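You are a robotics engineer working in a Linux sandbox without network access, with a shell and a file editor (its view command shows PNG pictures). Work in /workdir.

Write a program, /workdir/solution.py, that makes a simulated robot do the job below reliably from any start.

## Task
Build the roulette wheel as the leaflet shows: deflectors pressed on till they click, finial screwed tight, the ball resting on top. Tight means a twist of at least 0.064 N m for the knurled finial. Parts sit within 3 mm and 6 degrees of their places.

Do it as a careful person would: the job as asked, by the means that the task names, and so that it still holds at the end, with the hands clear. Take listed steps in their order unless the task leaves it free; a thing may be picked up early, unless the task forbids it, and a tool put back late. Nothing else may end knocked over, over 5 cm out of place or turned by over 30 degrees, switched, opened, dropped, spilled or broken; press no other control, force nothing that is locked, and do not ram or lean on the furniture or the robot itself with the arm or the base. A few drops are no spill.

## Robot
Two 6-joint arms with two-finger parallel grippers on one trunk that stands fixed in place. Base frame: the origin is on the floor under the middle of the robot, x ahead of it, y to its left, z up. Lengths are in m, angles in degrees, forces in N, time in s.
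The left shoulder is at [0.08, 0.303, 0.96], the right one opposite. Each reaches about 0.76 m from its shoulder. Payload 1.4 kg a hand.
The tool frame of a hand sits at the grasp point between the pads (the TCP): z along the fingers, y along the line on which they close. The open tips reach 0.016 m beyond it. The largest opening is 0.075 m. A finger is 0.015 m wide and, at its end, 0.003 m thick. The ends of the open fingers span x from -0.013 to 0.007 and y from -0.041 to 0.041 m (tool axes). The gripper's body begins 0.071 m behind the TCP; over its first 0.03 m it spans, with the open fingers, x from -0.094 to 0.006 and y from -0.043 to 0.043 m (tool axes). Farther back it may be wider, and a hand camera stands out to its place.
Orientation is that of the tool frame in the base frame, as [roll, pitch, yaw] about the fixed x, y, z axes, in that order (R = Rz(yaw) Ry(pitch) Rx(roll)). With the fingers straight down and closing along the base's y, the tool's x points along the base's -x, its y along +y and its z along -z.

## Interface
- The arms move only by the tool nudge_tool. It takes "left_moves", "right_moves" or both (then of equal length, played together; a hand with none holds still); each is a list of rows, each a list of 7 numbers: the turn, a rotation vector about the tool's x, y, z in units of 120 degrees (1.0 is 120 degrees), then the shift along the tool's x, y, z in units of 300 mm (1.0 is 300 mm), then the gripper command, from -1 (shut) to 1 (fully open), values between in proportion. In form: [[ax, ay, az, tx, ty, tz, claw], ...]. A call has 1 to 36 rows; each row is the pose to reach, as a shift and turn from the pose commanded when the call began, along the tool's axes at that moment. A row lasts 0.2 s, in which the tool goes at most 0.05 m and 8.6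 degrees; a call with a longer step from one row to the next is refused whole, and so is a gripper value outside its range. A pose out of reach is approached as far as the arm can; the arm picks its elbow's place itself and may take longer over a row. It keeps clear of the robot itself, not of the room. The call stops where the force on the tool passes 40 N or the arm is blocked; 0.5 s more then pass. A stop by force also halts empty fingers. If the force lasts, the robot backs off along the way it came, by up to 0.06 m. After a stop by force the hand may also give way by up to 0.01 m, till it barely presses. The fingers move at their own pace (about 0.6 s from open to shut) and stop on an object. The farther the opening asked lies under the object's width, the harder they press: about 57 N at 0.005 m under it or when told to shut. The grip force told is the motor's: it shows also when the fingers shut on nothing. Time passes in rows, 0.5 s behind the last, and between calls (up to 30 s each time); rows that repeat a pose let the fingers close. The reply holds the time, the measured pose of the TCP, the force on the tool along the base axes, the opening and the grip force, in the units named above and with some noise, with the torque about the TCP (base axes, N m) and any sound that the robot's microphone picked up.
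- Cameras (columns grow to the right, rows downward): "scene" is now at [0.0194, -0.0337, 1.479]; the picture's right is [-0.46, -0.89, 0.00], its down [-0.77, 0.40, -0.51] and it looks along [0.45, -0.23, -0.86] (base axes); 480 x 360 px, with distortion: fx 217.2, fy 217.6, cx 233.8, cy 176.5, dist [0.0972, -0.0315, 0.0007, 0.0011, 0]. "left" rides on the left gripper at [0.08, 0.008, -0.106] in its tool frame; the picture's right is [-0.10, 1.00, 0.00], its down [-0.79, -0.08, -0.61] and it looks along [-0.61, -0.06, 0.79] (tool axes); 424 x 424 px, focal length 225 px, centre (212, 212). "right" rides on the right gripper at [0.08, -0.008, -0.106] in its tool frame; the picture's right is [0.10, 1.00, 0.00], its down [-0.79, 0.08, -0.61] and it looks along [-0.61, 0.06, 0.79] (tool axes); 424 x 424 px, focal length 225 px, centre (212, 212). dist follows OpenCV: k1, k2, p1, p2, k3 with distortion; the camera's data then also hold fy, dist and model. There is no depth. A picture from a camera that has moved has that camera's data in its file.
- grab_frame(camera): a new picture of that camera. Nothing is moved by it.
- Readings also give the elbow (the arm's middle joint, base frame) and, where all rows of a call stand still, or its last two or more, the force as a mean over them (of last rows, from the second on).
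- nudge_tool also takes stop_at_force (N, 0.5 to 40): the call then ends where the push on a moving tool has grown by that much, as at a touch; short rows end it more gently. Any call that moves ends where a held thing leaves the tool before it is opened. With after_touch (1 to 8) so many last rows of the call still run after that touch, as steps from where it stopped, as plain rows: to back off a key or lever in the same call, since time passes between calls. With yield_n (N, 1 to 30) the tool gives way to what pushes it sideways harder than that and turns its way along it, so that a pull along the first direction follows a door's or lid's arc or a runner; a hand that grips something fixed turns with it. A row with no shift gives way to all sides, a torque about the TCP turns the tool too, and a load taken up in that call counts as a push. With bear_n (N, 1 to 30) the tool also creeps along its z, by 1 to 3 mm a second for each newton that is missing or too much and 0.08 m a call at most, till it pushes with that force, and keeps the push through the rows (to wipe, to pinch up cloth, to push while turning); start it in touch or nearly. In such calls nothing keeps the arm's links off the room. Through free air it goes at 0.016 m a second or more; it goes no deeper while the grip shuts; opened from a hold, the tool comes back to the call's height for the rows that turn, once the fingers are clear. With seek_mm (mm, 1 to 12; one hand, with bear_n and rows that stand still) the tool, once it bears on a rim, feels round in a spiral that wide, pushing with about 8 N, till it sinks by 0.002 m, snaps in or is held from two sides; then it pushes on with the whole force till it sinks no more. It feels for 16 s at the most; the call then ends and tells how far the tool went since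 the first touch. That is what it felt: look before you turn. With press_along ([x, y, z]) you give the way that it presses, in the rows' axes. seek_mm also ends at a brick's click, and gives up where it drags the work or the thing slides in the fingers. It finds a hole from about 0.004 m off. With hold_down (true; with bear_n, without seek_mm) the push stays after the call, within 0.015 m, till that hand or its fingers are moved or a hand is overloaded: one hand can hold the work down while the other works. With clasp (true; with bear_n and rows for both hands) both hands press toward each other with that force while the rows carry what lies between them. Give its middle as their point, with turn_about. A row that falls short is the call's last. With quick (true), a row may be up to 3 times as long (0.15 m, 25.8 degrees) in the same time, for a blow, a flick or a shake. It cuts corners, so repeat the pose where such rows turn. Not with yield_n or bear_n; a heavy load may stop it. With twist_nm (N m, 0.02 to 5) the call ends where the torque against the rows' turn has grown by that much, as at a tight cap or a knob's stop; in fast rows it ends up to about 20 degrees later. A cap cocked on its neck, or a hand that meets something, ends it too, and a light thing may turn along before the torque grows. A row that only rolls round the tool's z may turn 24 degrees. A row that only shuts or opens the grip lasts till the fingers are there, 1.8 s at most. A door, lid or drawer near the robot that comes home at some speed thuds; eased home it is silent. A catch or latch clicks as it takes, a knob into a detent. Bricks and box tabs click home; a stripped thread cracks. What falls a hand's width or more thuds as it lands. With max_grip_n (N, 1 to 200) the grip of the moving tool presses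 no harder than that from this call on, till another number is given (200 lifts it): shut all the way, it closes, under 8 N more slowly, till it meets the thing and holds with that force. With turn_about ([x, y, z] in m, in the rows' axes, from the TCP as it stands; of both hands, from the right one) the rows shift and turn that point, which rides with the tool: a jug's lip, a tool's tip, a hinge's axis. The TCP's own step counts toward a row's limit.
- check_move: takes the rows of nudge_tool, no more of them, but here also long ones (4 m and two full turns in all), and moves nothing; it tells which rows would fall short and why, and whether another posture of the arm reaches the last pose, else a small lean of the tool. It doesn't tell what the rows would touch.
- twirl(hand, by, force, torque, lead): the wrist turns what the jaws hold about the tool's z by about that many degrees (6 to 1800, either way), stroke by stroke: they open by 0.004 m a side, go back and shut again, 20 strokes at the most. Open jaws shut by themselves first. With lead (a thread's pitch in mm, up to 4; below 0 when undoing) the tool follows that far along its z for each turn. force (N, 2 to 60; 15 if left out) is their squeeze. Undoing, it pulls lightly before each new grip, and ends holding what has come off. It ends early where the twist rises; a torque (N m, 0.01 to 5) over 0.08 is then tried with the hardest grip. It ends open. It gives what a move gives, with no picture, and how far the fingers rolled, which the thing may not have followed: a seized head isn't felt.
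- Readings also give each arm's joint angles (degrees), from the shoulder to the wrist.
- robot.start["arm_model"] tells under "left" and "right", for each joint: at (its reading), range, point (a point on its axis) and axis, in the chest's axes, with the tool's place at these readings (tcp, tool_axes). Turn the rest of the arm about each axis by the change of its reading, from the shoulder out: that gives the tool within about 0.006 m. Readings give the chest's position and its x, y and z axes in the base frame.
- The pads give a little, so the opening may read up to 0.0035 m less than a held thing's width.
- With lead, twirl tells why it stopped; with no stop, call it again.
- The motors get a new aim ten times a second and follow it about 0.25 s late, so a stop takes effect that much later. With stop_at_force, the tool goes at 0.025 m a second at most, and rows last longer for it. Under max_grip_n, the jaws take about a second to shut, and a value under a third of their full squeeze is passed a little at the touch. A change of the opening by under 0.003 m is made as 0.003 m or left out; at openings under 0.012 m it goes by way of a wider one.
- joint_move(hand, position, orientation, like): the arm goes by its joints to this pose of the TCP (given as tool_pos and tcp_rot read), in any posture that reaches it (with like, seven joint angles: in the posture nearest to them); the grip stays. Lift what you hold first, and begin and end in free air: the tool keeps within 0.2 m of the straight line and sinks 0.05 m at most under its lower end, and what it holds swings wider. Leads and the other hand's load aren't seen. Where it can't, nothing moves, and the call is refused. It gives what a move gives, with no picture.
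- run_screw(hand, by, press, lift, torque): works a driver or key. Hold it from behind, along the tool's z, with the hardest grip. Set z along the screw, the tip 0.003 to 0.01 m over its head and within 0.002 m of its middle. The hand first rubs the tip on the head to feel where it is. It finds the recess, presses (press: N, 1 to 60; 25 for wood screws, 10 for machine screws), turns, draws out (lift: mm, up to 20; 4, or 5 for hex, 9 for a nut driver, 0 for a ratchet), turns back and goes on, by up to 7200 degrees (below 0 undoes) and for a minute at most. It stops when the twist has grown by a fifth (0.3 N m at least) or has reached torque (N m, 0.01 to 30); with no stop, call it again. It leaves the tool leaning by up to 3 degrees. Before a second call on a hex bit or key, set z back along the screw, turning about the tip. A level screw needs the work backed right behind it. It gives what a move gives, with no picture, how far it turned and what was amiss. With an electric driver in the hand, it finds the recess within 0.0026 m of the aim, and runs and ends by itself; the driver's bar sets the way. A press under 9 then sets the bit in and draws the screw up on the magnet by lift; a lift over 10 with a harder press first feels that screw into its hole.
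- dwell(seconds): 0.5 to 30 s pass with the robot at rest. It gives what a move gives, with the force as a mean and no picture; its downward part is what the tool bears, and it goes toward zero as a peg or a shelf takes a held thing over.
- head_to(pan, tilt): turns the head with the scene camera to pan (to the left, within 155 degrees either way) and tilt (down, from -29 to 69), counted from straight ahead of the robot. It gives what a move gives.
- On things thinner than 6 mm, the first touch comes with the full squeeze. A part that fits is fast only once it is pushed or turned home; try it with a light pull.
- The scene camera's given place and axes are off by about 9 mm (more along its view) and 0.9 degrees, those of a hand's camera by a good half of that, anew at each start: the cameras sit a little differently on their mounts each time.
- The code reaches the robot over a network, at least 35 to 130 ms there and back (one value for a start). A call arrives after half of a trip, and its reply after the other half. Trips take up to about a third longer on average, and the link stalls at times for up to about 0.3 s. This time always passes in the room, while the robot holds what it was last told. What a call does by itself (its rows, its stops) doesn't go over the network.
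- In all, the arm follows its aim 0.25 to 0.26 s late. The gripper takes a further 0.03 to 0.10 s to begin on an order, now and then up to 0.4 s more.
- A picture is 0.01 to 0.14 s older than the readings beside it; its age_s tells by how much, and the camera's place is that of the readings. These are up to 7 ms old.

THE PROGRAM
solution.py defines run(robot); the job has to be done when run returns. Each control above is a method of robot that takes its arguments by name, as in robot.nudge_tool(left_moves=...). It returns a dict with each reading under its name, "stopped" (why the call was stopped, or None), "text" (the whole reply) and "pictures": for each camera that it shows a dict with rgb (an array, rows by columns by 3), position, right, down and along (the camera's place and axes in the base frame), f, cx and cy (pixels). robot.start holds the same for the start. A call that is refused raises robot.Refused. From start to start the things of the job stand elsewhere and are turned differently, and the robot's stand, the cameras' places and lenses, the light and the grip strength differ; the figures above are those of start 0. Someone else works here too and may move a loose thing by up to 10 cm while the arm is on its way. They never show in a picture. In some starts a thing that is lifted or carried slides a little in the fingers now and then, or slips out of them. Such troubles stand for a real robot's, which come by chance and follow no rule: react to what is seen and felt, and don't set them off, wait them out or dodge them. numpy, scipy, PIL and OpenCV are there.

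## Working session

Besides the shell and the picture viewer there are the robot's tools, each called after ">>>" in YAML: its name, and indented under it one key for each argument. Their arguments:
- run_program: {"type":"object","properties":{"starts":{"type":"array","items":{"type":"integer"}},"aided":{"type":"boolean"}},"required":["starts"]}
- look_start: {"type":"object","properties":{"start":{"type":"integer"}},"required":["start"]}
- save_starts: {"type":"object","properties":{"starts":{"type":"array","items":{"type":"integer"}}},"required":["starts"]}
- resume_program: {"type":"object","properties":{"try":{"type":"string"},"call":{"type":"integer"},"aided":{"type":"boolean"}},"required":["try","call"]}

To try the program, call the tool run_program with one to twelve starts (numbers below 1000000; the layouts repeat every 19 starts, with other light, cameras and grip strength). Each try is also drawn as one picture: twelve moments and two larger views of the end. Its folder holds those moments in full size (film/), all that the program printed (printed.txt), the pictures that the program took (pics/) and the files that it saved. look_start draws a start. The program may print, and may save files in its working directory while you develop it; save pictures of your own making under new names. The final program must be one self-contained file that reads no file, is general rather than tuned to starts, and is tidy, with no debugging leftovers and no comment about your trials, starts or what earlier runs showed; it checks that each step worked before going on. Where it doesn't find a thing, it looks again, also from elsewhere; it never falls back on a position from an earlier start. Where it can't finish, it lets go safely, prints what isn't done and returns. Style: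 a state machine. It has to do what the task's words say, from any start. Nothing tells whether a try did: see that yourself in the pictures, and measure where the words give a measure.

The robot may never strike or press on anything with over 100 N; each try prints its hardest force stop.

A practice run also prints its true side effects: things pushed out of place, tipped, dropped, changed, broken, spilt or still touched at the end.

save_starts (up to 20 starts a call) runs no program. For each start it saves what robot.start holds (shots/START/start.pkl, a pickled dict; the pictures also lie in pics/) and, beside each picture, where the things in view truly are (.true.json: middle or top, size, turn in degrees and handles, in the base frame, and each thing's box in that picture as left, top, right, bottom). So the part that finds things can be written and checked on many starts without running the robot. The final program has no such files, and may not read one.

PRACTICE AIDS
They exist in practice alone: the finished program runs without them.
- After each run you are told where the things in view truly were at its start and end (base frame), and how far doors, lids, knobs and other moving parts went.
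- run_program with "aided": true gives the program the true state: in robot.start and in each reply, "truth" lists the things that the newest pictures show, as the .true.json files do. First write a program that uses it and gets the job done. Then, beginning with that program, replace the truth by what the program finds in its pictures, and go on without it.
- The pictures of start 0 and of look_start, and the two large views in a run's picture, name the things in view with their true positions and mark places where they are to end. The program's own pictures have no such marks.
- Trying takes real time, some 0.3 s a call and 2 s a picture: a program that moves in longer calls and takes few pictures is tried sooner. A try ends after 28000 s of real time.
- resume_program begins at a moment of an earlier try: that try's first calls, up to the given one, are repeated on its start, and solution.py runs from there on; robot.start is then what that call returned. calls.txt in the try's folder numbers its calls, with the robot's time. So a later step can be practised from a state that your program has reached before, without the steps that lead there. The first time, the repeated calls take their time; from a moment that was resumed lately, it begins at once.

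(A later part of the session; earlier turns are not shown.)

```bash
cd /workdir; cat src/f_bench.py
```

```text
# ------------------------------------------------------------------------- the bench and its motions

class Bench:
    """What is known of the table, and the moves and looks that do not touch anything."""
    PARKED = np.array([55, -20, 100, 80, 0, 0]) * DEG

    def __init__(self, robot):
        self.robot = robot
        self.calibration = Calibration()
        self.arms = [Arm(robot, side, self.calibration) for side in ('right', 'left')]
        self.bowl, self.leaflet = Thing(BOWL), Thing(LEAFLET, name='leaflet')
        self.parts = [Part(kind) for kind in KINDS.values() for _ in range(4 if kind.name == 'deflector' else 1)]
        self.leads, self.mistaken = [], {}
        self.border = None
        self.working = None
        self.calibrated = set()
        self.bowl_found = False

    def things(self, *without):
        """All that stands on the table."""
        return [thing for thing in [self.bowl, self.leaflet] + self.parts
                if thing.place is not None and thing not in without and thing.carrier not in self.arms]

    # ---- moving through the air

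    def parking(self, arm):
        return self.PARKED * [arm.sign, 1, 1, 1, 1, 1]

    def use(self, arm):
        """One arm works at a time; the other waits out of the way."""
        if self.working not in (None, arm):
            self.travel(self.working, self.calibration.hand(self.working, self.parking(self.working)))
        self.working = arm

    def detours(self, arm, T):
        """Postures above a pose and nearer to the shoulder, with what each costs."""
        up, back = grid([0, 0.03, 0.07, 0.12, 0.18], [0, 0.03, 0.08, 0.16]).T
        inward = -level(heading(pos(T) - arm.chain.base))
        q = arm.joints_for(pose(pos(T) + np.outer(up, UP) + np.outer(back, inward), axes(T)))
        usable = arm.chain.slack(q) > min(2 * DEG, arm.chain.slack(q[0]) - 1e-6)
        strain = np.maximum(arm.chain.strain(q) - arm.chain.strain(q[0]), 0)
        return q[usable], (up + 1.3 * back + 0.2 * strain)[usable]

    def travel(self, arm, goal, margin=0.022, pace=1.0):
        """Takes the hand to a true pose, over and round whatever is in the way."""
        self.use(arm)
        things = self.things()

        def room(q):
            return arm.clearance(self.calibration.hand(arm, q), things, floor=0.025)

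        def is_free(a, b, least):
            count = 3 + int(abs(b - a).max() / (2.5 * DEG))
            return np.all(room(np.linspace(a, b, count)) > least)

        (exits, exit_costs), (entries, entry_costs) = self.detours(arm, arm.pose), self.detours(arm, goal)
        first, last = exits[0], entries[0]
        if arm.chain.slack(last) < 0:
            raise Trouble('a pose is out of reach')
        near_start, near_goal = (min(margin, room(q) - 2 * MM) for q in (first, last))
        short = norm(pos(goal) - pos(arm.pose)) < 0.08
        if is_free(first, last, min(near_start, near_goal) if short else margin):
            return arm.swing(last, pace=pace)
        exit_room, entry_room = room(exits), room(entries)
        for k in np.argsort(np.add.outer(exit_costs, entry_costs), axis=None):
            i, j = divmod(k, len(entries))
            if (min(exit_room[i], entry_room[j]) > margin and is_free(first, exits[i], near_start)
                    and is_free(entries[j], last, near_goal) and is_free(exits[i], entries[j], margin)):
                for q in [exits[i]] * bool(i) + [entries[j]] * bool(j):
                    arm.swing(q, pace)
                return arm.swing(last, pace)
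        raise Trouble('no free way for the hand')

    # ---- looking

    def viewpoints(self, arm, target, distance, yaw=None, pitch=0.0, aim=18 * DEG):
        """Hand poses from which the camera sees the target below the fingers, the best first."""
        radial = heading(target - arm.chain.base)
        turn, tip, farther = grid(steps(120, 10) * DEG, np.arange(0, 61, 6) * DEG, [1, 1.2, 1.5, 2]).T
        R = hand_axes(radial + turn, tip)
        ray = np.array([-math.sin(aim), 0, math.cos(aim)])
        T = pose(target - np.einsum('nij,nj->ni', R, pos(arm.mount) + np.outer(distance * farther, ray)), R)
        q = arm.joints_for(T)
        order = np.argsort(abs(wrap(radial + turn - (radial if yaw is None else yaw))) + 2 * abs(tip - pitch)
                           + 3 * farther + arm.chain.strain(q))
        screens = [Thing(BARE_BOWL, self.bowl.pose), self.leaflet]
        for k in order[(arm.chain.slack(q[order]) > 6 * DEG) & (q[order, 2] > 38 * DEG)]:
            eye = pos(T[k] @ arm.mount)
            if (not any(screen.hides(target[None], eye)[0] for screen in screens)
                    and arm.clearance(T[k], self.things(), floor=0.025) > 0.022):
                yield T[k]

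    def look_at(self, arm, target, distance, **wishes):
        for T in self.viewpoints(arm, target, distance, **wishes):
            self.travel(arm, T)
            return arm.view()
        raise Trouble('no place to look from')

    def arm_for(self, place):
        """The arm that is best put to look at a place, ready to do so."""
        arm = min(self.arms, key=lambda arm: arm.distance(place) - 0.1 * (arm is self.working)
                  - 0.1 * (arm in self.calibrated) + 0.3 * (arm.distance(place) > 0.68))
        self.calibrate(arm)
        return arm

    def accept(self, view, thing, found, least):
        """Takes a fit into the calibration, if it is good and no great surprise."""
        step = gap(found.pose, thing.pose)
        surprise = step @ np.linalg.solve(self.calibration.doubt(view, thing), step)
        trace('see', thing.name, found.score, found.count, surprise, step / spread(MM, DEG))
        if found.score < least or found.count < 15 or surprise > 30:
            return False
        self.calibration.learn(view, thing, found)
        return True

    def see_bowl(self, view):
        doubt, prior = self.calibration.doubt(view, self.bowl), self.bowl.pose
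        others = [part for part in self.parts if part.carrier]
        start = search(view, BARE_BOWL, prior, doubt, others).pose
        play = min(3 / math.sqrt(np.linalg.inv(doubt)[5, 5]), math.pi / 4)
        if play > 2.5 * DEG:
            turns = steps(play, 0.25 * DEG)
            pegs = view.outline(PEGS_ALONE, start, whole=True)
            scores = view.score(pegs, start @ upright((0, 0, 0), turns), 1) - 0.1 * (turns / play) ** 2
            start = start @ upright((0, 0, 0), turns[scores.argmax()])
        return self.accept(view, self.bowl, fit([(view, BOWL)], start, prior, doubt, (2, 1.5), others), 0.7)

    def see(self, view, thing):
        """Tells whether a view shows a thing at about its place, and learns from that."""
        if thing is self.bowl:
            return self.see_bowl(view)
        found = search(view, thing.shape, thing.pose, self.calibration.doubt(view, thing), self.things(thing))
        return self.accept(view, thing, found, 0.7 if thing is self.leaflet else thing.kind.least)

    def see_held(self, view):
        """Finds how the part lies between the fingers."""
        part, turn = view.arm.held, np.kron(np.eye(2), axes(view.hand))
        prior = view.hand @ part.gripped
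        play = turn @ variances(np.array([1.5, 0.4, 0.8]) * MM, np.array([0.4, 2, 1.5]) * DEG) @ turn.T
        doubt = play + misreading(view.eye, part)
        found = search(view, part.shape, prior, doubt)
        part.place = inv(view.hand) @ moved(prior, play @ np.linalg.solve(doubt, gap(found.pose, prior)))
        trace('held', found.score, found.count, gap(part.place, part.gripped) / spread(MM, DEG))
        return found.score

    # ---- finding the bowl

    def park(self):
        """Takes both arms up and aside, before anything is known of the table."""
        for arm in self.arms:
            arm.glide(raised(arm.read, max(1.04 - arm.read[2, 3], 0.001)))
            arm.swing(self.parking(arm))

    def head_look(self, pan, tilt):
        self.robot.head_to(pan=float(pan), tilt=float(tilt))
        return head_view(self.robot.grab_frame(camera='scene')['pictures']['scene'])

    def spot_bowl(self):
        """The bowl and the leaflet, as the head's camera sees them."""
        self.use(None)
        first = self.robot.start['head pan, tilt'][0]
        for turn in (0, -30, 30, -60, 60):
            view = self.head_look(first + turn, 50)
            place, score = spot_bowl(view)
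            if score > 0.5:
                if self.calibrated:
                    return place, self.leaflet.pose
                leaflet, contrast = spot_leaflet(view, place)
                if contrast > 0.25:
                    return place, leaflet
        raise Trouble('the bowl and the leaflet were not found')

    def find_bowl(self):
        """Finds the bowl from afar, then exactly.  At first, its side that faces the leaflet is the back."""
        place, leaflet = self.spot_bowl()
        if not self.calibrated:
            self.calibration.put(self.leaflet, leaflet, standing(0.015, 3 * DEG))
        front = self.bowl if self.calibrated else self.leaflet
        self.calibration.put(self.bowl, upright([*place[:2], TABLE], heading(front.pose[:, 0])),
                             standing(0.015, 12 * DEG))
        if self.calibrated:
            arm = min(self.calibrated, key=lambda arm: arm.distance(place))
            if not self.see_bowl(self.look_at(arm, place + 0.05 * UP, 0.27, pitch=10 * DEG)):
                raise Trouble('the bowl is not where it seemed to be')
        else:
            self.arm_for(place)
            self.leaflet.place = moved(leaflet, [*(pos(self.bowl.pose) - place)[:2], 0, 0, 0, 0])
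        self.bowl_found = True

    def calibrate(self, arm):
        """Finds the camera's place on the hand and the arm's errors, from looks into the bowl."""
        if arm in self.calibrated:
            return
        self.use(arm)
        centre = pos(self.bowl.pose) + 0.05 * UP
        radial, views = heading(centre - arm.chain.base), []
        for turn, pitch, distance in ((0, 10, 0.27), (-50, 10, 0.24), (50, 10, 0.24), (0, 30, 0.23)):
            goal = next(self.viewpoints(arm, centre, distance, radial + turn * DEG, pitch * DEG), None)
            if goal is not None:
                self.travel(arm, goal)
                views.append(arm.picture())
        saved, (arm.mount, score) = self.calibration.save(), fit_mount(arm.first_mount, views)
        if score < 0.4 or not all(self.see_bowl(view.without_hand()) for view in views):
            self.calibration.restore(saved)
            self.bowl_found = False
            raise Trouble(f'the {arm.side} camera did not see the bowl where it was')
        self.calibrated.add(arm)

    # ---- finding the parts

    def masked(self, view):
        """The view with all known things left out, after learning from them."""
        for thing in self.things():
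            if view.share_in_sight(thing) > 0.3:
                self.see(view, thing)
        for thing in self.things() + [view.arm.held] * bool(view.arm.held):
            self.mask(view, thing)
        return view

    def mask(self, view, thing):
        view.cover_shape(thing.shape, thing.pose, 3 if isinstance(thing, Part) else 5)
        if thing.name == 'ball':
            view.cover_shape(STAND, raised(thing.pose, -0.01))

    def scan(self, centre, radius):
        """Masked views that between them show the table round a place."""
        cells = grid(centre[0] + steps(radius, 0.02), centre[1] + steps(radius, 0.02), [TABLE + 5 * MM])
        cells = cells[(norm(cells - centre) < radius) & (cells[:, 0] > 0.2) & (self.leaflet.local(cells)[:, 1] < -0.1)
                      & (np.minimum(*[arm.distance(cells) for arm in self.arms]) < 0.77)
                      & (clearance(cells[:, None], self.things()) > 0.015)]
        views, unaimed = [], norm(cells - centre) < 0.47
        while len(views) < 20 and unaimed.any():
            gain = (norm(cells[unaimed, None] - cells) < 0.1) @ (1.3 - norm(cells - centre) / radius)
            if views and gain.max() < 4:
                break
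            target = cells[unaimed][gain.argmax()]
            unaimed &= norm(cells - target) > 0.06
            arm = self.arm_for(target)
            goal = next((T for T in self.viewpoints(arm, target, 0.26) if T[2, 3] > TABLE + 0.08), None)
            if goal is not None:
                self.travel(arm, goal)
                view = self.masked(arm.view())
                unseen = ~(view.takes_in(cells) & view.shows(view.project(cells[:, None] + 0.01 * level(QUARTERS))).all(1))
                cells, unaimed, views = cells[unseen], unaimed[unseen], views + [view]
                trace('scan', arm.side, target, len(cells))
        return views

    def look_for_parts(self, centre, radius):
        """Looks for the parts whose places are unknown, round a place."""
        views = self.scan(centre, radius)
        for kind in KINDS.values():
            lost = [part for part in self.parts if part.kind is kind and part.place is None]
            sightings = [(view, view.spot(kind, place)) for view in views * bool(lost)
                         for place in likely_places(view.without_hand(), kind, 8 if kind.paint is jagged else 3)]
            tried = []
            for view, found in sorted(sightings, key=lambda sighting: -sighting[1].score):
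                view.recall()
                T = view.hand @ found.pose
                if (lost and found.score > kind.least and view.shows(view.project(apply(T, kind.shape.centre[None])))[0]
                        and all(norm(pos(T) - other) > 0.012 for other in tried + self.mistaken.get(kind, []))):
                    tried.append(pos(T))
                    if self.confirm(lost[-1], T, view, views):
                        lost.pop()
        if self.border is None:
            self.border = ConvexHull(np.vstack([apply(thing.pose, thing.shape.points)[:, :2]
                                                for thing in self.things()])).equations

    def confirm(self, part, T, first, views):
        """Takes a part to be where the first view seems to show it, if the other views agree."""
        self.put(part, T, 0.03)
        saved, seen = self.calibration.save(), {}
        found = fit([(first, part.shape)], T, part.pose, self.calibration.doubt(first, part), (1.5, 1.5))
        self.accept(first, part, found, 0)
        others = [view for view in views if view is not first and view.share_in_sight(part) > 0.6]
        for view in sorted(others, key=lambda view: norm(view.eye - part.centre))[:4]:
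            seen[view] = self.see(view, part)
        trace('try', part.name, found.score, part.centre, tilt_of(part.pose) / DEG, list(seen.values()))
        if sum(seen.values()) < max(1, len(seen) / 2):
            self.calibration.restore(saved)
            part.place = None
            return False
        trace('found', part.name, found.score, part.centre, tilt_of(part.pose) / DEG)
        for view in views:
            view.recall()
            self.mask(view, part)
        return True

    def put(self, part, T, shift):
        """Notes that a part lies on the table at about this pose; flat, unless it plainly leans."""
        turn = 12 * DEG if 1 < part.kind.copies < 36 else 0.1 * DEG
        if tilt_of(T) > 4 * DEG:
            return self.calibration.put(part, T, variances([shift, shift, 3 * MM, 4 * DEG, 4 * DEG, 4 * DEG]))
        floor = part.kind.floors[abs(TABLE + part.kind.floors - T[2, 3]).argmin()]
        self.calibration.put(part, upright([*pos(T)[:2], TABLE + floor], heading(T[:, 0])), standing(shift, turn))
```

```bash
cd /workdir; cat src/h_handling.py src/k_fitting.py
```

```text
# ------------------------------------------------------------------------------------- handling

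@dataclass
class Carry:
    """Which arm takes which part by which grasp, and the pose in which the part is to end."""
    cost: float
    part: Part = None
    arm: Arm = None
    grasp: tuple = None
    goal: np.ndarray = None
    seat: np.ndarray = None    # With a seat, the goal is in the bowl's frame; without, on the table.


class Handler(Bench):
    """Plans how to carry parts, picks them up and sets them down.

    Costs of grasps are tables like a kind's grasps: a row for each turn in which the part looks
    alike.  A part that is taken by one grasp can be left by any other in the same column.
    """
    GAP, RAIL, RELAY_COST = 6 * MM, 0.045, 0.7

    def outside(self, points):
        """How far points lie outside the part of the table that the things stood on."""
        return (points[..., :2] @ self.border[:, :2].T + self.border[:, 2]).max(-1)

    def room(self, hands, opening, things):
        """The hand's clearance at these poses; away from the things, the table may have a rail."""
        points = apply(hands, hand_points(opening))
        body = points[:, 2 * len(FINGER.points):]
        height = body[..., 2] - TABLE
        low = height < self.RAIL
        height[low] = np.minimum(height[low], 0.03 - self.outside(body[low]))
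        return np.min([clearance(points, things, 0.012), height.min(-1) - 5 * MM,
                       10 * (points[..., 2].min(-1) - TABLE)], 0)

    def grasp_costs(self, arm, part, T, lift=0.05, gap=GAP, columns=True, without=()):
        """What each grasp costs for the part at a pose and up to `lift` above; infinite if it fails."""
        hands, opening = T @ part.kind.grasps, part.kind.width + 2 * gap
        pitch, slope = np.arctan2(-hands[..., 2, 0], -hands[..., 2, 2]), abs(hands[..., 2, 1])
        usable = columns & (abs(pitch - 12 * DEG) < 52 * DEG) & (slope < 0.5)
        usable[usable] = arm.chain.slack(arm.chain.inverse(hands[usable])) > -8 * DEG
        costs = np.full(usable.shape, np.inf)
        if usable.any():
            hands, pitch, slope = hands[usable], pitch[usable], slope[usable]
            q = arm.joints_for(hands)
            slack = np.minimum(arm.chain.slack(q), arm.reaches(raised(hands, lift)))
            room = np.where(slack > 3 * DEG, 1.0, 0.0)
            for height in (0, 0.02):
                free = room > 0
                room[free] = np.minimum(room[free], self.room(raised(hands[free], height), opening,
                                                              self.things(part, *without)))
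            costs[usable] = np.where(room > 0, abs(pitch) + np.maximum(-pitch, 0) + slope + 0.1 * abs(q[:, 5])
                                     + np.maximum(25 * DEG - slack, 0) + 100 * np.maximum(6 * MM - room, 0), np.inf)
        return costs + abs(part.kind.yaw) * (part.name == 'deflector') + 20 * part.kind.pinch

    def lying_on(self, part):
        """The loose parts that cover some of this one."""
        points = apply(part.pose, part.shape.points)
        return [other for other in self.things(part, self.bowl, self.leaflet)
                if other.askew and other.centre[2] > part.centre[2] and other.hides(points, part.centre + UP).any()]

    def take_costs(self, arm, part, without=()):
        costs = np.full(part.kind.grasps.shape[:2], np.inf)
        if part.carrier is arm:
            costs[part.grasp] = 0
        elif part.carrier not in self.arms and set(self.lying_on(part)) <= set(without):
            costs = self.grasp_costs(arm, part, part.pose, without=without)
        return costs

    def seat_costs(self, arm, part, seat):
        kind = part.kind
        costs = 2 * self.grasp_costs(arm, part, self.bowl.pose @ raised(seat, kind.drop),
                                     SPINDLE_TOP + 0.025 - kind.seat - kind.drop, 4 * MM)
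        if part.name == 'deflector':
            costs[:, kind.yaw != 0] = np.inf
        if part.name == 'finial':
            stroke = np.isfinite(costs).sum(0)
            costs += np.where(stroke > 6, 25 / np.maximum(stroke, 1), np.inf)
        return costs

    def plan_fitting(self, part, seat, takes, gives):
        """The best way to carry a part straight to its seat."""
        carries = []
        for arm in self.arms:
            totals = takes[arm].min(0) + gives[arm].min(0)
            column = totals.argmin()
            i, j = takes[arm][:, column].argmin(), gives[arm][:, column].argmin()
            carries.append(Carry(totals[column], part, arm, (i, column), seat @ part.kind.turns[j - i], seat))
        return min(carries, key=lambda carry: carry.cost)

    def free_spots(self, part):
        """Poses on the table with room round them, in no order."""
        centre, random = pos(self.bowl.pose), np.random.default_rng(len(self.mistaken))
        spots = random.permutation(grid(centre[0] + steps(0.6, 0.015), centre[1] + steps(0.6, 0.015), [TABLE]))
        spots = spots[self.outside(spots) < 0.01 - part.kind.radius]
        discs = spots[:, None] + 5 * MM * UP + (part.kind.radius + 8 * MM) * np.vstack(
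            [size * level(np.arange(16) * math.pi / 8) for size in (0, 0.35, 0.7, 1)])
        spots = spots[clearance(discs, self.things(part)) > 0.012]
        spots = spots[np.min([np.full(len(spots), 1.0)] + [norm(spots - place) for place in self.leads], 0)
                      > part.kind.radius + 0.05]
        return upright(spots, random.uniform(0, part.kind.period, len(spots)))

    def plan_relay(self, part, takes, gives=None):
        """The best way to set a part down flat elsewhere, and to go on from there to its seat."""
        def onward(T):
            if gives is None:
                return norm(pos(T) - pos(part.pose))
            costs = [(self.grasp_costs(arm, part, T, columns=worthwhile(gives[arm])).min(0) + gives[arm].min(0)).min()
                     for arm in self.arms]
            return min(*costs, 20 + 10 * norm(pos(T) - pos(self.bowl.pose)))

        def worthwhile(costs):
            return costs.min(0) < costs.min() + 0.8

        best, tried = Carry(np.inf), 0
        for T in self.free_spots(part)[:250]:
            for arm in self.arms:
                puts = self.grasp_costs(arm, part, T, columns=worthwhile(takes[arm]))
                totals = takes[arm].min(0) + puts.min(0) + self.RELAY_COST + 0.5 * (arm not in self.calibrated)
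                column = totals.argmin()
                if totals[column] < best.cost:
                    i, j = takes[arm][:, column].argmin(), puts[:, column].argmin()
                    carry = Carry(totals[column] + onward(T), part, arm, (i, column), T @ part.kind.turns[j - i])
                    best, tried = min(best, carry, key=lambda carry: carry.cost), tried + 1
            if tried > (25 if best.cost < 20 else 60):
                break
        return best

    def plan(self, parts, seats):
        """The best next carry that brings one of the parts to one of the seats, or nearer to it."""
        takes = {part: {arm: self.take_costs(arm, part) for arm in self.arms} for part in parts}
        gives = [{arm: self.seat_costs(arm, parts[0], seat) for arm in self.arms} for seat in seats]
        best = min([Carry(np.inf)] + [self.plan_fitting(part, seat, takes[part], give) for part in parts
                                      for seat, give in zip(seats, gives) if not part.askew or part.carrier is self.bowl],
                   key=lambda carry: carry.cost)

        def least(costs):
            return min(table.min() for table in costs.values())

        part, give = min(parts, key=lambda part: least(takes[part])), min(gives, key=least, default=None)
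        if np.isfinite(least(takes[part])) and (
                give is None or best.cost > least(takes[part]) + least(give) + 2 * self.RELAY_COST):
            best = min(best, self.plan_relay(part, takes[part], give), key=lambda carry: carry.cost)
        return best

    def in_the_way(self, parts):
        """A loose part without which one of these could be gripped."""
        for part in parts:
            loose = [other for other in self.things(part, self.bowl, self.leaflet) if not other.carrier]
            loose.sort(key=lambda other: (not other.askew, norm(other.centre - part.centre) - other.kind.radius))
            for without in [[other] for other in loose[:4]] + [loose[:2], loose[:4]]:
                if any(np.isfinite(self.take_costs(arm, part, without)).any() for arm in self.arms):
                    yield without[0]

    # ---- doing

    def inspect(self, part):
        """Looks closely at a part and its neighbours; tells whether it is there."""
        arm = self.arm_for(part.centre)
        for turn in (0, 50, -50):
            yaw = heading(part.centre - arm.chain.base) + turn * DEG
            view = self.look_at(arm, part.centre, 0.17 + part.kind.radius, yaw=yaw)
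            if self.see_part(arm, view, part) and (part.name != 'wheel' or green_pocket(view, part.pose) is not None):
                for other in self.things(part, self.bowl, self.leaflet):
                    if norm(other.centre - part.centre) < 0.07 + other.kind.radius and not other.carrier:
                        self.see_part(arm, view, other)
                return True
        return False

    def pick(self, carry):
        """Grips the part and lifts it; tells whether it was there."""
        arm, part, kind = carry.arm, carry.part, carry.part.kind
        grasp, above = kind.grasps[carry.grasp], kind.height - kind.lows[0] + 8 * MM
        self.calibrate(arm)
        self.travel(arm, raised(part.pose @ grasp, above + 0.03))
        arm.set_opening(kind.width + 2 * self.GAP + 3 * MM)
        for height in (above, 4 * MM, 0):
            if not self.see_part(arm, arm.view(), part) and height > 4 * MM:
                return False
            arm.settle(raised(part.pose @ grasp, height), within=0.8 * MM + height / 5)
            trace('settled', gap(arm.pose, raised(part.pose @ grasp, height)) / spread(MM, DEG))
        self.see_part(arm, arm.view(), part)
        arm.set_opening(0, max_grip_n=200)
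        step = gap(inv(arm.pose) @ part.pose, inv(grasp))
        trace('gripped', arm.opening / MM, arm.reply[arm.side + '_gripper_force'], step / spread(MM, DEG))
        if abs(arm.opening + MM - kind.width) > 4 * MM:
            arm.set_opening(max(arm.opening, kind.width) + 2 * self.GAP)
            arm.rise(0.04)
            return False
        if part.askew:
            self.leads.append(pos(part.pose))
        part.carrier, part.grasp, arm.held = arm, carry.grasp, part
        part.place = part.gripped = moved(inv(grasp), step * [1, 0, 1, 0, 1, 0])
        arm.rise(0.04)
        self.check_grip(arm)
        return True

    def check_grip(self, arm):
        if arm.opening < arm.held.kind.width - 6 * MM:
            part, arm.held = arm.held, None
            self.lose(part)
            raise Trouble(f'the {part.name} slipped out of the fingers')

    def lose(self, part):
        self.leads.append(pos(part.pose) * [1, 1, 0] + TABLE * UP)
        part.carrier = part.place = None

    def release(self, arm, gap):
        part, arm.held = arm.held, None
        arm.set_opening(arm.opening + 2 * gap)
        part.hand_over(self.bowl)

    def set_down(self, carry):
        arm, part = carry.arm, carry.part
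        self.see_held(arm, arm.view())
        T = carry.goal @ inv(part.place)
        self.travel(arm, raised(T, 0.04))
        self.check_grip(arm)
        arm.settle(raised(T, 0.012), within=2 * MM)
        for depth in (3 * MM, 8 * MM, 13 * MM):
            arm.line(raised(T, -depth), touching=True)
            trace('down', gap(arm.pose, T) / spread(MM, DEG), arm.force)
            if arm.pose[2, 3] > T[2, 3] - depth + 3 * MM:
                break
        arm.rise(0, touching=True)
        self.release(arm, self.GAP)
        self.put(part, upright(pos(part.pose), heading(part.pose[:, 0])), 3 * MM)
        arm.rise(part.kind.height + 0.02)


# -------------------------------------------------------------------------------------- fitting

class Fitter(Handler):
    """Fits the held part into the bowl.  Heights count from the part's goal."""
    TWIST, TWIST_GRIP, THREAD_PITCH = 0.11, 16, 1 * MM

    def hand_at(self, carry, height):
        return raised(self.bowl.pose @ carry.goal @ inv(carry.part.place), height)

    def offset(self, carry):
        return pos(carry.part.pose) - pos(self.bowl.pose @ carry.goal)

    def align(self, carry, height, within):
        """Brings the part to a height over its goal, by sight."""
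        arm = carry.arm
        self.check_grip(arm)
        view = arm.view()
        self.see_held(arm, view)
        if not self.see_bowl(arm, view):
            self.bowl_found = False
            raise Trouble('the bowl is not where it was')
        arm.settle(self.hand_at(carry, height), within)
        trace('aligned', height / MM, gap(arm.pose, self.hand_at(carry, height)) / spread(MM, DEG))

    def approach(self, carry):
        kind = carry.part.kind
        self.travel(carry.arm, self.hand_at(carry, max(SPINDLE_TOP, kind.gate) + 0.025 - kind.seat))
        self.align(carry, kind.gate - kind.seat + 0.012, 1.2 * MM)

    def lower(self, carry, height, aside=0.0, **options):
        """Lowers the part, which the soft arm does gently; gives the height at which it then is."""
        T = self.hand_at(carry, height)
        carry.arm.line(pose(pos(T) + aside, axes(T)), touching=True, **options)
        trace('lower', height / MM, self.offset(carry) / MM, carry.arm.force, carry.arm.sounds, carry.arm.reply['stopped'])
        return self.offset(carry)[2]

    def feel(self, carry, radius):
        """Rubs the part round in a spiral, with the push that it has; gives the height as above."""
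        arm, u = carry.arm, np.arange(1, 33) / 32
        spiral = radius * np.minimum(u / 0.8, (1 - u) / 0.1).clip(0, 1)[:, None] * level(u * 8 * math.pi)
        arm.send(pose(pos(arm.command) + spiral, axes(arm.command)), touching=True)
        trace('feel', self.offset(carry) / MM, arm.force, arm.sounds)
        return self.offset(carry)[2]

    def engage(self, carry, depth):
        """Gets the part to sink over the top of its peg, spindle or hub by more than `depth`."""
        gate = carry.part.kind.gate - carry.part.kind.seat
        for _ in range(4):
            self.align(carry, gate + 3 * MM, 0.5 * MM)
            if self.lower(carry, gate - depth - 5 * MM) < gate - depth or self.feel(carry, 4.5 * MM) < gate - depth:
                return
            self.lower(carry, gate + 5 * MM)
        raise Trouble(f'the {carry.part.name} did not go on')

    def withdraw(self, carry, gap=4 * MM):
        arm = carry.arm
        arm.rise(0, touching=True)
        self.release(arm, gap)
        arm.rise(max(SPINDLE_TOP + TABLE + TIP + 0.015 - arm.pose[2, 3], 0.035))

    def press_on(self, carry):
        """Presses a deflector onto its peg till it clicks."""
        carry.arm.sounds = ''
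        for _ in range(3):
            self.engage(carry, 2.7 * MM)
            for force in (8, 12, 16, 20, 25):
                self.lower(carry, 0, self.offset(carry) * [1, 1, 0], push=-force * UP)
                if carry.arm.sounds:
                    return self.withdraw(carry, 3 * MM)
            self.lower(carry, 0)
            self.lower(carry, 0.011)
        raise Trouble('the deflector did not click')

    def slide_on(self, carry):
        """Slides a ring down the spindle, as far as the hand can go."""
        kind, aside = carry.part.kind, 0.0
        self.engage(carry, 4 * MM)
        while self.offset(carry)[2] > kind.drop + 2.5 * MM:
            before = self.offset(carry)[2]
            target = max(before - 0.02, kind.drop - 4 * MM)
            if self.lower(carry, target, aside) > max(target + 4 * MM, kind.drop + 2.5 * MM):
                if self.feel(carry, 3 * MM) > before - 2 * MM:
                    break
                aside = self.offset(carry) * [1, 1, 0]
        self.withdraw(carry)

    def stroke_ends(self, carry):
        """How far the hand can swing about the spindle, anticlockwise and clockwise."""
        arm, angles = carry.arm, np.arange(-200, 201, 5) * DEG
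        hands = self.bowl.pose @ upright((0, 0, 0), angles) @ carry.goal @ inv(carry.part.place)
        barred = angles[(arm.reaches(hands) < 8 * DEG) | (self.room(hands, 0.036, self.things()) < 3 * MM)]
        return (min(barred[barred > 0].min(initial=4) - 5 * DEG, 100 * DEG),
                max(barred[barred < 0].max(initial=-4) + 5 * DEG, -100 * DEG))

    def swing_round(self, carry, start, end, height, **options):
        """Swings the hand about the spindle; gives the angle at which it then is."""
        arm, first = carry.arm, self.hand_at(carry, 0)

        def commands(u):
            turns = upright((0, 0, 0), start + u * (end - start))
            hands = raised(self.bowl.pose @ turns @ inv(self.bowl.pose) @ first, height)
            return arm.chain.forward(arm.joints_for(hands) + arm.sag)

        arm.send(arm.eased(commands), **options)
        return heading((inv(self.bowl.pose) @ arm.pose @ inv(first) @ self.bowl.pose)[:, 0])

    def screw_on(self, carry):
        """Screws the finial down, stroke by stroke, till it takes the twist."""
        arm, part = carry.arm, carry.part
        self.engage(carry, 2.7 * MM)
        (back, forth), angle, turned, firm = self.stroke_ends(carry), 0.0, 0.0, 0
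        trace('ends', back / DEG, forth / DEG)
        start = 6 * MM
        while turned < 9 * 2 * math.pi:
            height = max(start - self.THREAD_PITCH * turned / (2 * math.pi), 0)
            reached = self.swing_round(carry, angle, forth, height - 3 * MM, touching=True, twist_nm=self.TWIST)
            turned += angle - reached
            firm = firm + 1 if arm.reply['stopped'] else 0
            trace('stroke', angle / DEG, reached / DEG, turned / DEG, self.offset(carry) / MM, arm.force, arm.reply[arm.side + '_ft_torque'], arm.reply['stopped'], arm.sounds)
            if firm > 1 and turned > 5 * 2 * math.pi:
                return self.withdraw(carry)
            arm.set_opening(part.kind.width + 9 * MM)
            angle = self.swing_round(carry, reached, back, height)
            arm.settle(self.bowl.pose @ upright((0, 0, 0), angle) @ inv(self.bowl.pose) @ self.hand_at(carry, height),
                       1.2 * MM)
            arm.set_opening(0, max_grip_n=self.TWIST_GRIP)
        self.withdraw(carry)
        raise Trouble('the finial did not get tight')

    def lay_on(self, carry):
        """Lays the ball into the finial's cup."""
        self.align(carry, 4 * MM, 0.5 * MM)
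        self.align(carry, 4 * MM, 0.5 * MM)
        self.lower(carry, -3 * MM)
        self.withdraw(carry, 5 * MM)

    def seen_height(self, arm, part, seat):
        """How far above its seat a part shows, on the seat's axis; None if it does not show there."""
        view = self.look_at(arm, pos(self.bowl.pose @ seat), 0.17, pitch=12 * DEG)
        self.see_bowl(arm, view)
        T, best = self.bowl.pose @ seat, (0.25, None)
        for height in np.arange(0, part.kind.gate - part.kind.seat + 8 * MM, 8 * MM):
            shifts = grid(steps(MM, 0.5 * MM), steps(MM, 0.5 * MM), steps(4 * MM, 0.5 * MM))
            edges = view.outline(part.shape, raised(T, height), self.things(part))
            scores = view.score_shifts(edges, raised(T, height), shifts, 0.7)
            if scores.max() > best[0]:
                best = scores.max(), height + shifts[scores.argmax(), 2]
        trace('height', part.name, best[0], best[1] and best[1] / MM)
        return best[1]
```

```bash
cd /workdir; cat src/z_machine.py; cat dev/dbg.py dev/only_survey.py dev/mv.py dev/g.sh dev/rp.py dev/ov.py dev/p.py dev/env.py; cat runs/034_start15/log.txt | cut -c1-170 | grep -v " see " | head -80
```

```text
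# ---------------------------------------------------------------------------- the state machine

State = Enum('State', 'START FIND_BOWL SURVEY CHOOSE SEARCH INSPECT PICK SET_DOWN FIT VERIFY RECOVER FINISH END')


class Builder(Fitter):
    """Each state is the method of its name, and gives the next state."""
    ORDER = 'spacer', 'bearing', 'wheel', 'cone', 'turret', 'cross', 'collar', 'finial', 'ball'
    MOST_TROUBLES, MOST_CARRIES = 8, 12

    def __init__(self, robot):
        super().__init__(robot)
        pegs = [('deflector', PEG_RADIUS * level(angle)) for angle in QUARTERS]
        self.todo = [(KINDS[name], pose(place + KINDS[name].seat * UP))
                     for name, place in pegs + [(name, 0) for name in self.ORDER]]
        self.fitted, self.inspected = [], set()
        self.carry = None
        self.troubles = self.carries = self.searches = 0

    def run(self):
        state = State.START
        while state is not State.END:
            trace('STATE', state.name, len(self.todo), self.arms[0].reply['clock'])
            try:
                state = getattr(self, 'on_' + state.name.lower())()
            except (Trouble, self.robot.Refused) as trouble:
                print(f'{state.name}: {trouble}')
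                self.troubles += 1
                state = State.END if state is State.FINISH else State.RECOVER
        print('Not done: ' + ', '.join(kind.name for kind, _ in self.todo) if self.todo else 'The wheel is built.')

    def on_start(self):
        self.park()
        return State.FIND_BOWL

    def on_find_bowl(self):
        self.find_bowl()
        return State.SURVEY if self.border is None else State.CHOOSE

    def on_survey(self):
        self.look_for_parts(pos(self.bowl.pose), 0.56)
        return State.CHOOSE

    def on_choose(self):
        """Picks the next carry: of a part for the leaflet's next step, or of one that is in its way."""
        if not self.todo or self.carries > self.MOST_CARRIES:
            return State.FINISH
        kind = self.todo[0][0]
        seats = [seat for other, seat in self.todo if other is kind]
        held = [arm.held for arm in self.arms if arm.held]
        parts = held or [part for part in self.things(self.bowl, self.leaflet, *self.fitted) if part.kind is kind]
        if not parts:
            return State.SEARCH
        self.carry = self.plan(parts, seats if parts[0].kind is kind and self.troubles < 2 or not held else [])
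        if self.carry.part is None and not held:
            for other in self.in_the_way(parts):
                self.carry = self.plan([other], [])
                if self.carry.part:
                    break
        if self.carry.part is None:
            unsure = [part for part in parts if part not in self.inspected]
            if held or not unsure:
                self.inspected.clear()
                raise Trouble(f'no way to carry the {parts[0].name}')
            self.carry = Carry(np.inf, unsure[0])
        return self.next_for_carry()

    def next_for_carry(self):
        carry = self.carry
        trace('carry', carry.part.name, carry.cost, carry.arm and carry.arm.side, carry.arm and (carry.part.kind.pitch[carry.grasp[1]] / DEG), 'seat' if carry.seat is not None else 'table', None if carry.goal is None else pos(carry.goal))
        if carry.part.carrier in self.arms:
            return State.SET_DOWN if carry.seat is None else State.FIT
        return State.PICK if carry.part in self.inspected else State.INSPECT

    def on_search(self):
        """Looks where the missing part may have got to, then under what leans, then everywhere."""
        if self.leads:
            self.look_for_parts(self.leads.pop(), 0.15)
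            return State.CHOOSE
        for part in self.things(self.bowl, self.leaflet, *self.fitted):
            if part.askew:
                self.carry = self.plan([part], [])
                if self.carry.part:
                    return self.next_for_carry()
        self.searches += 1
        return State.SURVEY if self.searches < 4 else State.FINISH

    def on_inspect(self):
        if self.inspect(self.carry.part):
            self.inspected.add(self.carry.part)
        else:
            self.mistake(self.carry.part)
        return State.CHOOSE

    def mistake(self, part):
        print(f'The {part.name} is not where it seemed to be.')
        self.mistaken.append((part.kind, pos(part.pose)))
        self.lose(part)

    def on_pick(self):
        self.carries += 1
        self.inspected.discard(self.carry.part)
        if self.pick(self.carry):
            return self.next_for_carry()
        self.mistake(self.carry.part)
        return State.CHOOSE

    def on_set_down(self):
        self.set_down(self.carry)
        return State.CHOOSE

    def on_fit(self):
        self.approach(self.carry)
        way = {'deflector': self.press_on, 'finial': self.screw_on, 'ball': self.lay_on}
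        way.get(self.carry.part.name, self.slide_on)(self.carry)
        return State.VERIFY

    def on_verify(self):
        part, seat = self.carry.part, self.carry.seat
        part.place = self.carry.goal
        height = self.seen_height(self.carry.arm, part, seat)
        self.fitted.append(part)
        self.todo = [step for step in self.todo if step[1] is not seat]
        self.troubles = self.carries = self.searches = 0
        return State.CHOOSE

    def on_recover(self):
        if self.troubles > self.MOST_TROUBLES:
            return State.FINISH
        if self.working:
            self.working.rise(max(TABLE + SPINDLE_TOP + 0.05 - self.working.pose[2, 3], 0))
        return State.CHOOSE if self.bowl_found else State.FIND_BOWL

    def on_finish(self):
        self.use(None)
        return State.END


def run(robot):
    Builder(robot).run()

import pickle, time, traceback
np.set_printoptions(linewidth=200,suppress=True,precision=2)
class Rec:
    def __init__(s,robot): s.r=robot; s.start=robot.start; s.Refused=robot.Refused; s.log=[]; s.pics=0; s.marks=[]
    def __getattr__(s,name):
        def call(**kw):
            try: rep=getattr(s.r,name)(**kw)
            except s.Refused as e: s.log.append((name,kw,{'refused':str(e)},None)); raise
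            if name!='grab_frame': rep={k:v for k,v in rep.items() if k!='pictures'}
            s.log.append((name,kw,rep,None))
            if name=='grab_frame': rep['pictures'][kw['camera']]['call']=len(s.log)
            if rep.get('heard'): print('   HEARD',rep['heard'],'call',len(s.log))
            if rep.get('stopped'): print('   STOPPED',str(rep['stopped'])[:80],'call',len(s.log))
            return rep
        return call
_print=print
_LOG=open('log.txt','w')
def print(*a): _print(*a,file=_LOG,flush=True)
def show_truth(robot,name):
    T=[r for n,kw,r,_ in robot.log if n=='grab_frame'][-1].get('truth') or []; bw=[t for t in T if 'bowl' in t['name']]
    for t in T:
        if name in t['name'] and bw and norm(np.subtract(t['centre'],bw[0]['centre'])[:2])<0.15:
            B=upright([*bw[0]['centre'][:2],TABLE],bw[0]['yaw']*DEG); print('  TRUTH',t['name'],(np.array(t['centre'])-pos(B))@axes(B)*1e3,'yaw',t['yaw']-bw[0]['yaw'],'tilt',t['tilt'])
_verify=Builder.on_verify
def _v(self):
    name=self.carry.part.name; r=_verify(self); show_truth(self.robot,name); return r
Builder.on_verify=_v
_accept=Bench.accept
def _a(self,view,thing,found,*a,**k):
    ROBOT.marks.append((view.call,thing.name,view.camera,thing.pose,found.pose,found.score)); global _CALL; _CALL=view.call
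    r=_accept(self,view,thing,found,*a,**k); _CALL=None; return r
Bench.accept=_a; _CALL=None
_held=Bench.see_held
def _h(self,view,*a,**k):
    p=view.arm.held; T=p.pose; r=_held(self,view,*a,**k); ROBOT.marks.append((view.call,p.name,view.camera,T,p.pose,0.0)); return r
Bench.see_held=_h
_init=HandView.__init__
def _i(self,arm,picture): _init(self,arm,picture); self.call=picture.get('call',0)
HandView.__init__=_i
def trace(*items):
    if items[0]=='STATE': items+=('cpu',int(time.process_time()))
    print(*[f'{x:.2f}' if isinstance(x,float) else x for x in items],f'#{_CALL or len(ROBOT.log)}')
def run(robot):
    global ROBOT,B
    ROBOT=Rec(robot); B=Builder(ROBOT)
    try: B.run()
    except Exception: print(traceback.format_exc()); _print(traceback.format_exc()[-400:])
    _print('left',[k.name for k,_ in B.todo],'cpu',int(time.process_time()))
    pickle.dump((robot.start,ROBOT.log,ROBOT.marks),open('log.pkl','wb'))
Builder.on_choose=lambda self: State.END
"""mv.py run: first sighting and moves of things on the table (truth)"""
exec(open('/workdir/dev/env.py').read())
r=sys.argv[1]; d=sorted(glob.glob(f'/workdir/runs/*_start{r}'))[-1] if r.isdigit() else f'/workdir/runs/{r}'
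start,log,marks=pickle.load(open(d+'/log.pkl','rb')); seen=[]; out=[]
for k,rep in enumerate([start]+[l[2] for l in log]):
    for t in rep.get('truth') or []:
        c=np.array(t['centre']); n=t['name'].split()[-1]
        if n not in 'bowl spacer bearing wheel cone turret handle collar ball finial deflector leaflet stand'.split() or (c[2]>0.762 and n not in('bowl','leaflet')): continue
        if not any(m==n and norm(c-e)<0.006 for m,e in seen): seen.append((n,c)); out.append((n,k,c,t['tilt'],t['yaw']))
for n in sorted({o[0] for o in out}): print(n,' '.join(f"#{k}({c[0]:.3f},{c[1]:.3f}{f',t{t}' if t>1 else ''}{f',y{y:.0f}' if n in ('deflector','bowl') else ''})" for m,k,c,t,y in out if m==n))
#!/bin/bash
d=$(ls -d /workdir/runs/* | tail -1); [ -n "$2" ] && d=$(ls -d /workdir/runs/*start$2 | tail -1)
grep -E "$1" $d/log.txt | cut -c1-${W:-170}
"""replay(run, upto): runs the run's own program on its logged replies; returns the namespace"""
import pickle,os,sys,glob
class Stop(BaseException): pass
class Fake:
    class Refused(Exception): pass
    def __init__(s,start,log,upto): s.start=start; s.log=log; s.k=0; s.upto=upto
    def __getattr__(s,name):
        def call(**kw):
            if s.k>=min(s.upto,len(s.log)): raise Stop()
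            n,_,rep,_=s.log[s.k]; s.k+=1
            assert n==name,(n,name,s.k)
            if 'refused' in rep: raise s.Refused(rep['refused'])
            return rep
        return call
def rundir(r): return sorted(glob.glob(f'/workdir/runs/*_start{r}'))[-1] if str(r).isdigit() else f'/workdir/runs/{r}'
def replay(run,upto=10**9):
    d=rundir(run); start,log,_=pickle.load(open(d+'/log.pkl','rb'))
    src=open(d+'/solution.py').read(); src=src[:src.index('import pickle, time')]+open('/workdir/dev/dbg.py').read()
    w='/tmp/rp/'+os.path.basename(d); os.makedirs(w,exist_ok=True); os.chdir(w); ns={'__name__':'__main__'}; exec(compile(src,'sol','exec'),ns)
    try: ns['run'](Fake(start,log,upto))
    except Stop: pass
    os.chdir('/workdir'); return ns
if __name__=='__main__':
    ns=replay(sys.argv[1],int(sys.argv[2]) if len(sys.argv)>2 else 10**9); d=rundir(sys.argv[1])
    pickle.dump(ns['ROBOT'].marks,open(d+'/marks.pkl','wb')); os.system(f'cp /tmp/rp/{os.path.basename(d)}/log.txt {d}/log2.txt')
"""ov.py run size call[:name][@] ... : overlay sheet; red prior, green found; size>0 zooms on the thing (half width px)"""
exec(open('/workdir/dev/env.py').read())
import os
r=sys.argv[1]; d=sorted(glob.glob(f'/workdir/runs/*_start{r}'))[-1] if r.isdigit() else f'/workdir/runs/{r}'
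start,log,marks=pickle.load(open(d+'/log.pkl','rb'))
if os.path.exists(d+'/marks.pkl'): marks=pickle.load(open(d+'/marks.pkl','rb'))
half=int(sys.argv[2]); L=[]; S=400
for a in sys.argv[3:]:
    bare=a.endswith('@'); a=a.rstrip('@'); n,_,name=a.partition(':'); n=int(n)
    while log[n-1][0]!='grab_frame': n-=1
    p=list(log[n-1][2]['pictures'].values())[0]; M=[m for m in marks or [] if m[0]==n and name in m[1]]
    c=np.array([212.,212]); h=212
    if half:
        h=half; c=np.array([218.,180])
        if M:
            v=View(p['rgb'],M[0][2],p['f'],(p['cx']-.5,p['cy']-.5)); sh=BOWL if M[0][1]=='bowl' else KINDS[M[0][1]].shape
            if M[0][1]!='bowl': c=v.project(apply(M[0][4],sh.centre[None]))[0]
    s=S/2/h; A=np.array([[-s,0,S/2+s*c[0]],[0,-s,S/2+s*c[1]]])
    im=cv2.warpAffine(np.uint8(255*(p['rgb'][...,::-1]/255)**0.8),A,(S,S),flags=cv2.INTER_CUBIC)
    for m in [] if bare else M:
        v=View(p['rgb'],m[2],p['f'],(p['cx']-.5,p['cy']-.5)); sh=BOWL if m[1]=='bowl' else KINDS[m[1]].shape
        for T,col in ((m[3],(0,0,255)),(m[4],(0,255,0))):
            for u in v.trace(v.outline(sh,T),T)[0]@A[:,:2].T+A[:,2]: cv2.circle(im,tuple(np.int32(np.round(u))),1 if s>2 else 0,col,-1)
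    cv2.putText(im,f'{n} '+' '.join(f'{m[1][:4]}{m[5]:.2f}' for m in M),(3,15),0,0.5,(0,255,255)); L.append(im)
sheet(L,min(4,len(L)))
import re
def sub(f,a,b,n=1):
    s=open(f).read(); assert s.count(a)>=1,(f,a[:60]); assert n==0 or s.count(a)==1,('many',a[:60]); open(f,'w').write(s.replace(a,b))
def between(f,a,b,new):
    s=open(f).read(); i=s.index(a); j=s.index(b,i+1) if b else len(s); open(f,'w').write(s[:i]+new+s[j:])
import glob,pickle,json,sys,time
for _f in sorted(glob.glob('/workdir/src/[a-y]_*.py')): exec(compile(open(_f).read(),_f,'exec'))
np.set_printoptions(linewidth=200,suppress=True,precision=2)
def canvas(view,s=1): return cv2.resize(np.uint8(view.image[...,::-1]),None,fx=s,fy=s,interpolation=cv2.INTER_CUBIC)
def draw(im,view,shape,T,s=1,col=(0,255,0),others=(),r=0,every=2.5):
    e=view.outline(shape,T,others,every)
    for u in view.trace(e,T)[0]: cv2.circle(im,tuple(np.int32(np.round((u+0.5)*s-0.5))),r,col,-1)
def sheet(L,n,name='z'):
    L=list(L); L+=[np.zeros_like(L[0])]*(-len(L)%n)
    cv2.imwrite(f'/workdir/pics/{name}.png',np.vstack([np.hstack(L[k:k+n]) for k in range(0,len(L),n)]))
STATE START 13 0.00 cpu 0 #0
STATE FIND_BOWL 13 4.30 cpu 0 #4
see bowl 1.34 225 9.89 [ 25.34 -22.92  11.35  -0.27  -6.89  -1.01] #8
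see bowl 1.33 216 2.30 [-2.88  1.27 -1.28  0.46  0.74  0.06] #10
see bowl 1.29 211 1.85 [ 2.76 -0.02  0.83 -0.04 -0.47  0.19] #12
see bowl 1.22 233 4.82 [-0.84 -0.54  2.25 -0.36  0.1  -0.36] #14
STATE SURVEY 13 22.60 cpu 2 #14
scan right [ 0.41 -0.62  0.74] 532 #16
scan right [ 0.33 -0.14  0.74] 305 #18
scan right [ 0.25 -0.6   0.74] 244 #20
scan right [0.43 0.08 0.74] 186 #22
see bowl 1.29 86 2.41 [ 2.59  0.34  2.08 -0.15 -0.42 -0.01] #24
scan right [ 0.21 -0.24  0.74] 157 #24
scan right [ 0.27 -0.84  0.74] 85 #27
see leaflet 1.49 235 22.07 [ 7.82  3.02  9.99 -0.11 -0.16  1.41] #29
scan right [ 0.51 -0.38  0.74] 71 #29
scan right [ 0.47 -0.18  0.74] 49 #31
see bowl 1.35 92 23.72 [ 3.15 -2.37 -4.78 -0.1  -0.15 -0.15] #33
scan right [ 0.49 -0.44  0.74] 48 #33
see bowl 1.47 82 9.26 [ 1.86  0.4  -2.69  0.   -0.08  0.02] #35
scan right [ 0.49 -0.32  0.74] 48 #35
see bowl 1.39 113 2.39 [-1.84 -1.43 -1.37 -0.13  0.29 -0.05] #37
scan right [ 0.21 -0.5   0.74] 43 #37
see wheel 0.91 158 12.06 [-0.57  0.34 -5.67 -0.32  0.01 -0.01] #27
see wheel 0.79 220 1.42 [-0.28 -1.01 -1.89 -0.06  0.1  -0.01] #16
see wheel 0.62 163 4.07 [ 0.15 -0.54 -2.64 -0.43  0.07 -0.  ] #20
try wheel 0.91 [ 0.42 -0.72  0.75] 0.12 [True, True] #37
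found wheel 0.91 [ 0.42 -0.72  0.75] 0.12 #37
see cone 1.36 199 0.24 [ 0.01  0.01  0.19 -0.08  0.19  0.  ] #18
see cone 1.15 116 2.38 [-1.84 -2.62  2.8   0.14 -0.06 -0.07] #24
try cone 1.36 [ 0.3  -0.12  0.75] 0.01 [True] #37
found cone 1.36 [ 0.3  -0.12  0.75] 0.01 #37
see turret 1.18 102 2.94 [ 0.32  0.01 -6.42 -0.25  0.27  0.02] #22
see turret 1.18 86 2.65 [ 3.04  4.99 -7.46  0.68  0.46 -0.  ] #31
see turret 0.96 77 1.40 [ 4.34  3.98 -5.93 -0.1   0.28  0.06] #18
try turret 1.18 [ 0.5  -0.01  0.75] 0.01 [True, True] #37
found turret 1.18 [ 0.5  -0.01  0.75] 0.01 #37
see finial 0.66 59 0.13 [ 1.05  1.03 -2.06  0.28 -0.3   0.53] #35
see finial 0.64 60 1.82 [ 0.42 -0.59 -4.36  0.67 -0.96 -0.3 ] #31
see finial 0.55 44 2.14 [ 1.35  4.7  -1.16  0.6  -0.6   1.49] #33
try finial 0.66 [ 0.53 -0.18  0.74] 94.36 [True, True] #37
found finial 0.66 [ 0.53 -0.18  0.74] 94.36 #37
see bearing 1.07 83 1.51 [-0.14 -0.26  0.74 -1.29  1.07  0.  ] #16
see bearing 0.58 78 1.72 [ 0.16  0.12 -4.23  0.15 -0.52  0.03] #20
try bearing 1.07 [ 0.27 -0.68  0.74] 0.01 [False] #37
see collar 1.29 54 0.30 [ 0.18  0.2  -3.37 -0.04 -0.09  0.  ] #22
try collar 1.29 [0.39 0.04 0.74] 0.00 [] #37
see ball 1.54 15 0.01 [ 0.49 -0.73 -1.04  0.    0.    0.  ] #37
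see ball 1.50 18 0.14 [-1.01  1.25  2.14 -0.06 -0.03  0.  ] #20
try ball 1.54 [ 0.27 -0.59  0.75] 0.00 [True] #37
found ball 1.54 [ 0.27 -0.59  0.75] 0.00 #37
see spacer 1.32 53 0.64 [-0.26  0.09  2.62  0.09 -1.18  0.  ] #20
see spacer 1.24 46 0.55 [ 1.39 -1.55 -0.86 -0.86 -0.46 -0.01] #37
try spacer 1.32 [ 0.31 -0.56  0.74] 0.01 [True] #37
found spacer 1.32 [ 0.31 -0.56  0.74] 0.01 #37
see cross 0.79 150 5.09 [-0.1   0.01 -5.4  -0.16  0.16 -0.06] #31
see cross 0.95 144 8.83 [ 2.92  1.72 -6.62 -0.14  0.06 -0.13] #35
see cross 0.79 100 4.72 [ 1.23  6.06 -6.65 -0.25  0.49 -0.07] #33
try cross 0.79 [ 0.49 -0.18  0.74] 0.01 [True, True] #37
found cross 0.79 [ 0.49 -0.18  0.74] 0.01 #37
see deflector 0.80 46 0.01 [ 0.13  0.08 -0.15 -0.12  0.16  0.08] #29
see deflector 0.71 48 0.30 [ 2.27  1.18 -3.18  0.38 -0.19  0.6 ] #35
see deflector 0.55 47 1.06 [-0.34  0.42 -2.01  0.02 -0.29  0.7 ] #31
try deflector 0.80 [ 0.58 -0.19  0.74] 0.00 [True, True] #37
found deflector 0.80 [ 0.58 -0.19  0.74] 0.00 #37
see deflector 0.75 50 0.17 [-0.01  0.05 -0.46  0.66  0.22 -0.32] #18
see deflector 0.61 54 1.12 [ 0.45  1.51 -2.54  0.88  0.7   1.93] #31
see deflector 0.39 26 0.39 [ 1.01 -0.31 -0.81  0.64  0.05  0.28] #24
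try deflector 0.75 [ 0.42 -0.08  0.74] 0.01 [True, False] #37
found deflector 0.75 [ 0.42 -0.08  0.74] 0.01 #37
see deflector 0.55 43 0.32 [-0.5  -2.65 -3.61  0.24  0.93 -0.13] #20
see deflector 0.11 63 12.91 [ 7.68 -0.59 -0.41  0.23  0.31  1.92] #27
see deflector 0.01 29 0.18 [ 0.16 -1.45 -0.24 -0.37  0.58  0.86] #37
try deflector 0.55 [ 0.15 -0.84  0.74] 0.00 [False, False] #37
see deflector 0.53 49 1.13 [ 0.64  0.38 -1.82  1.15  1.49 -0.56] #31
see deflector 0.49 40 0.30 [ 4.55  1.26 -3.74  0.    0.79 -0.07] #18
see deflector 0.64 28 0.90 [ 2.05  1.97 -2.78  0.14  0.75 -0.77] #33
try deflector 0.53 [ 0.55 -0.09  0.74] 0.01 [True, True] #37
found deflector 0.53 [ 0.55 -0.09  0.74] 0.01 #37
see deflector 0.51 74 0.68 [ 0.14  0.73 -3.98  0.01 -0.01  0.23] #22
```

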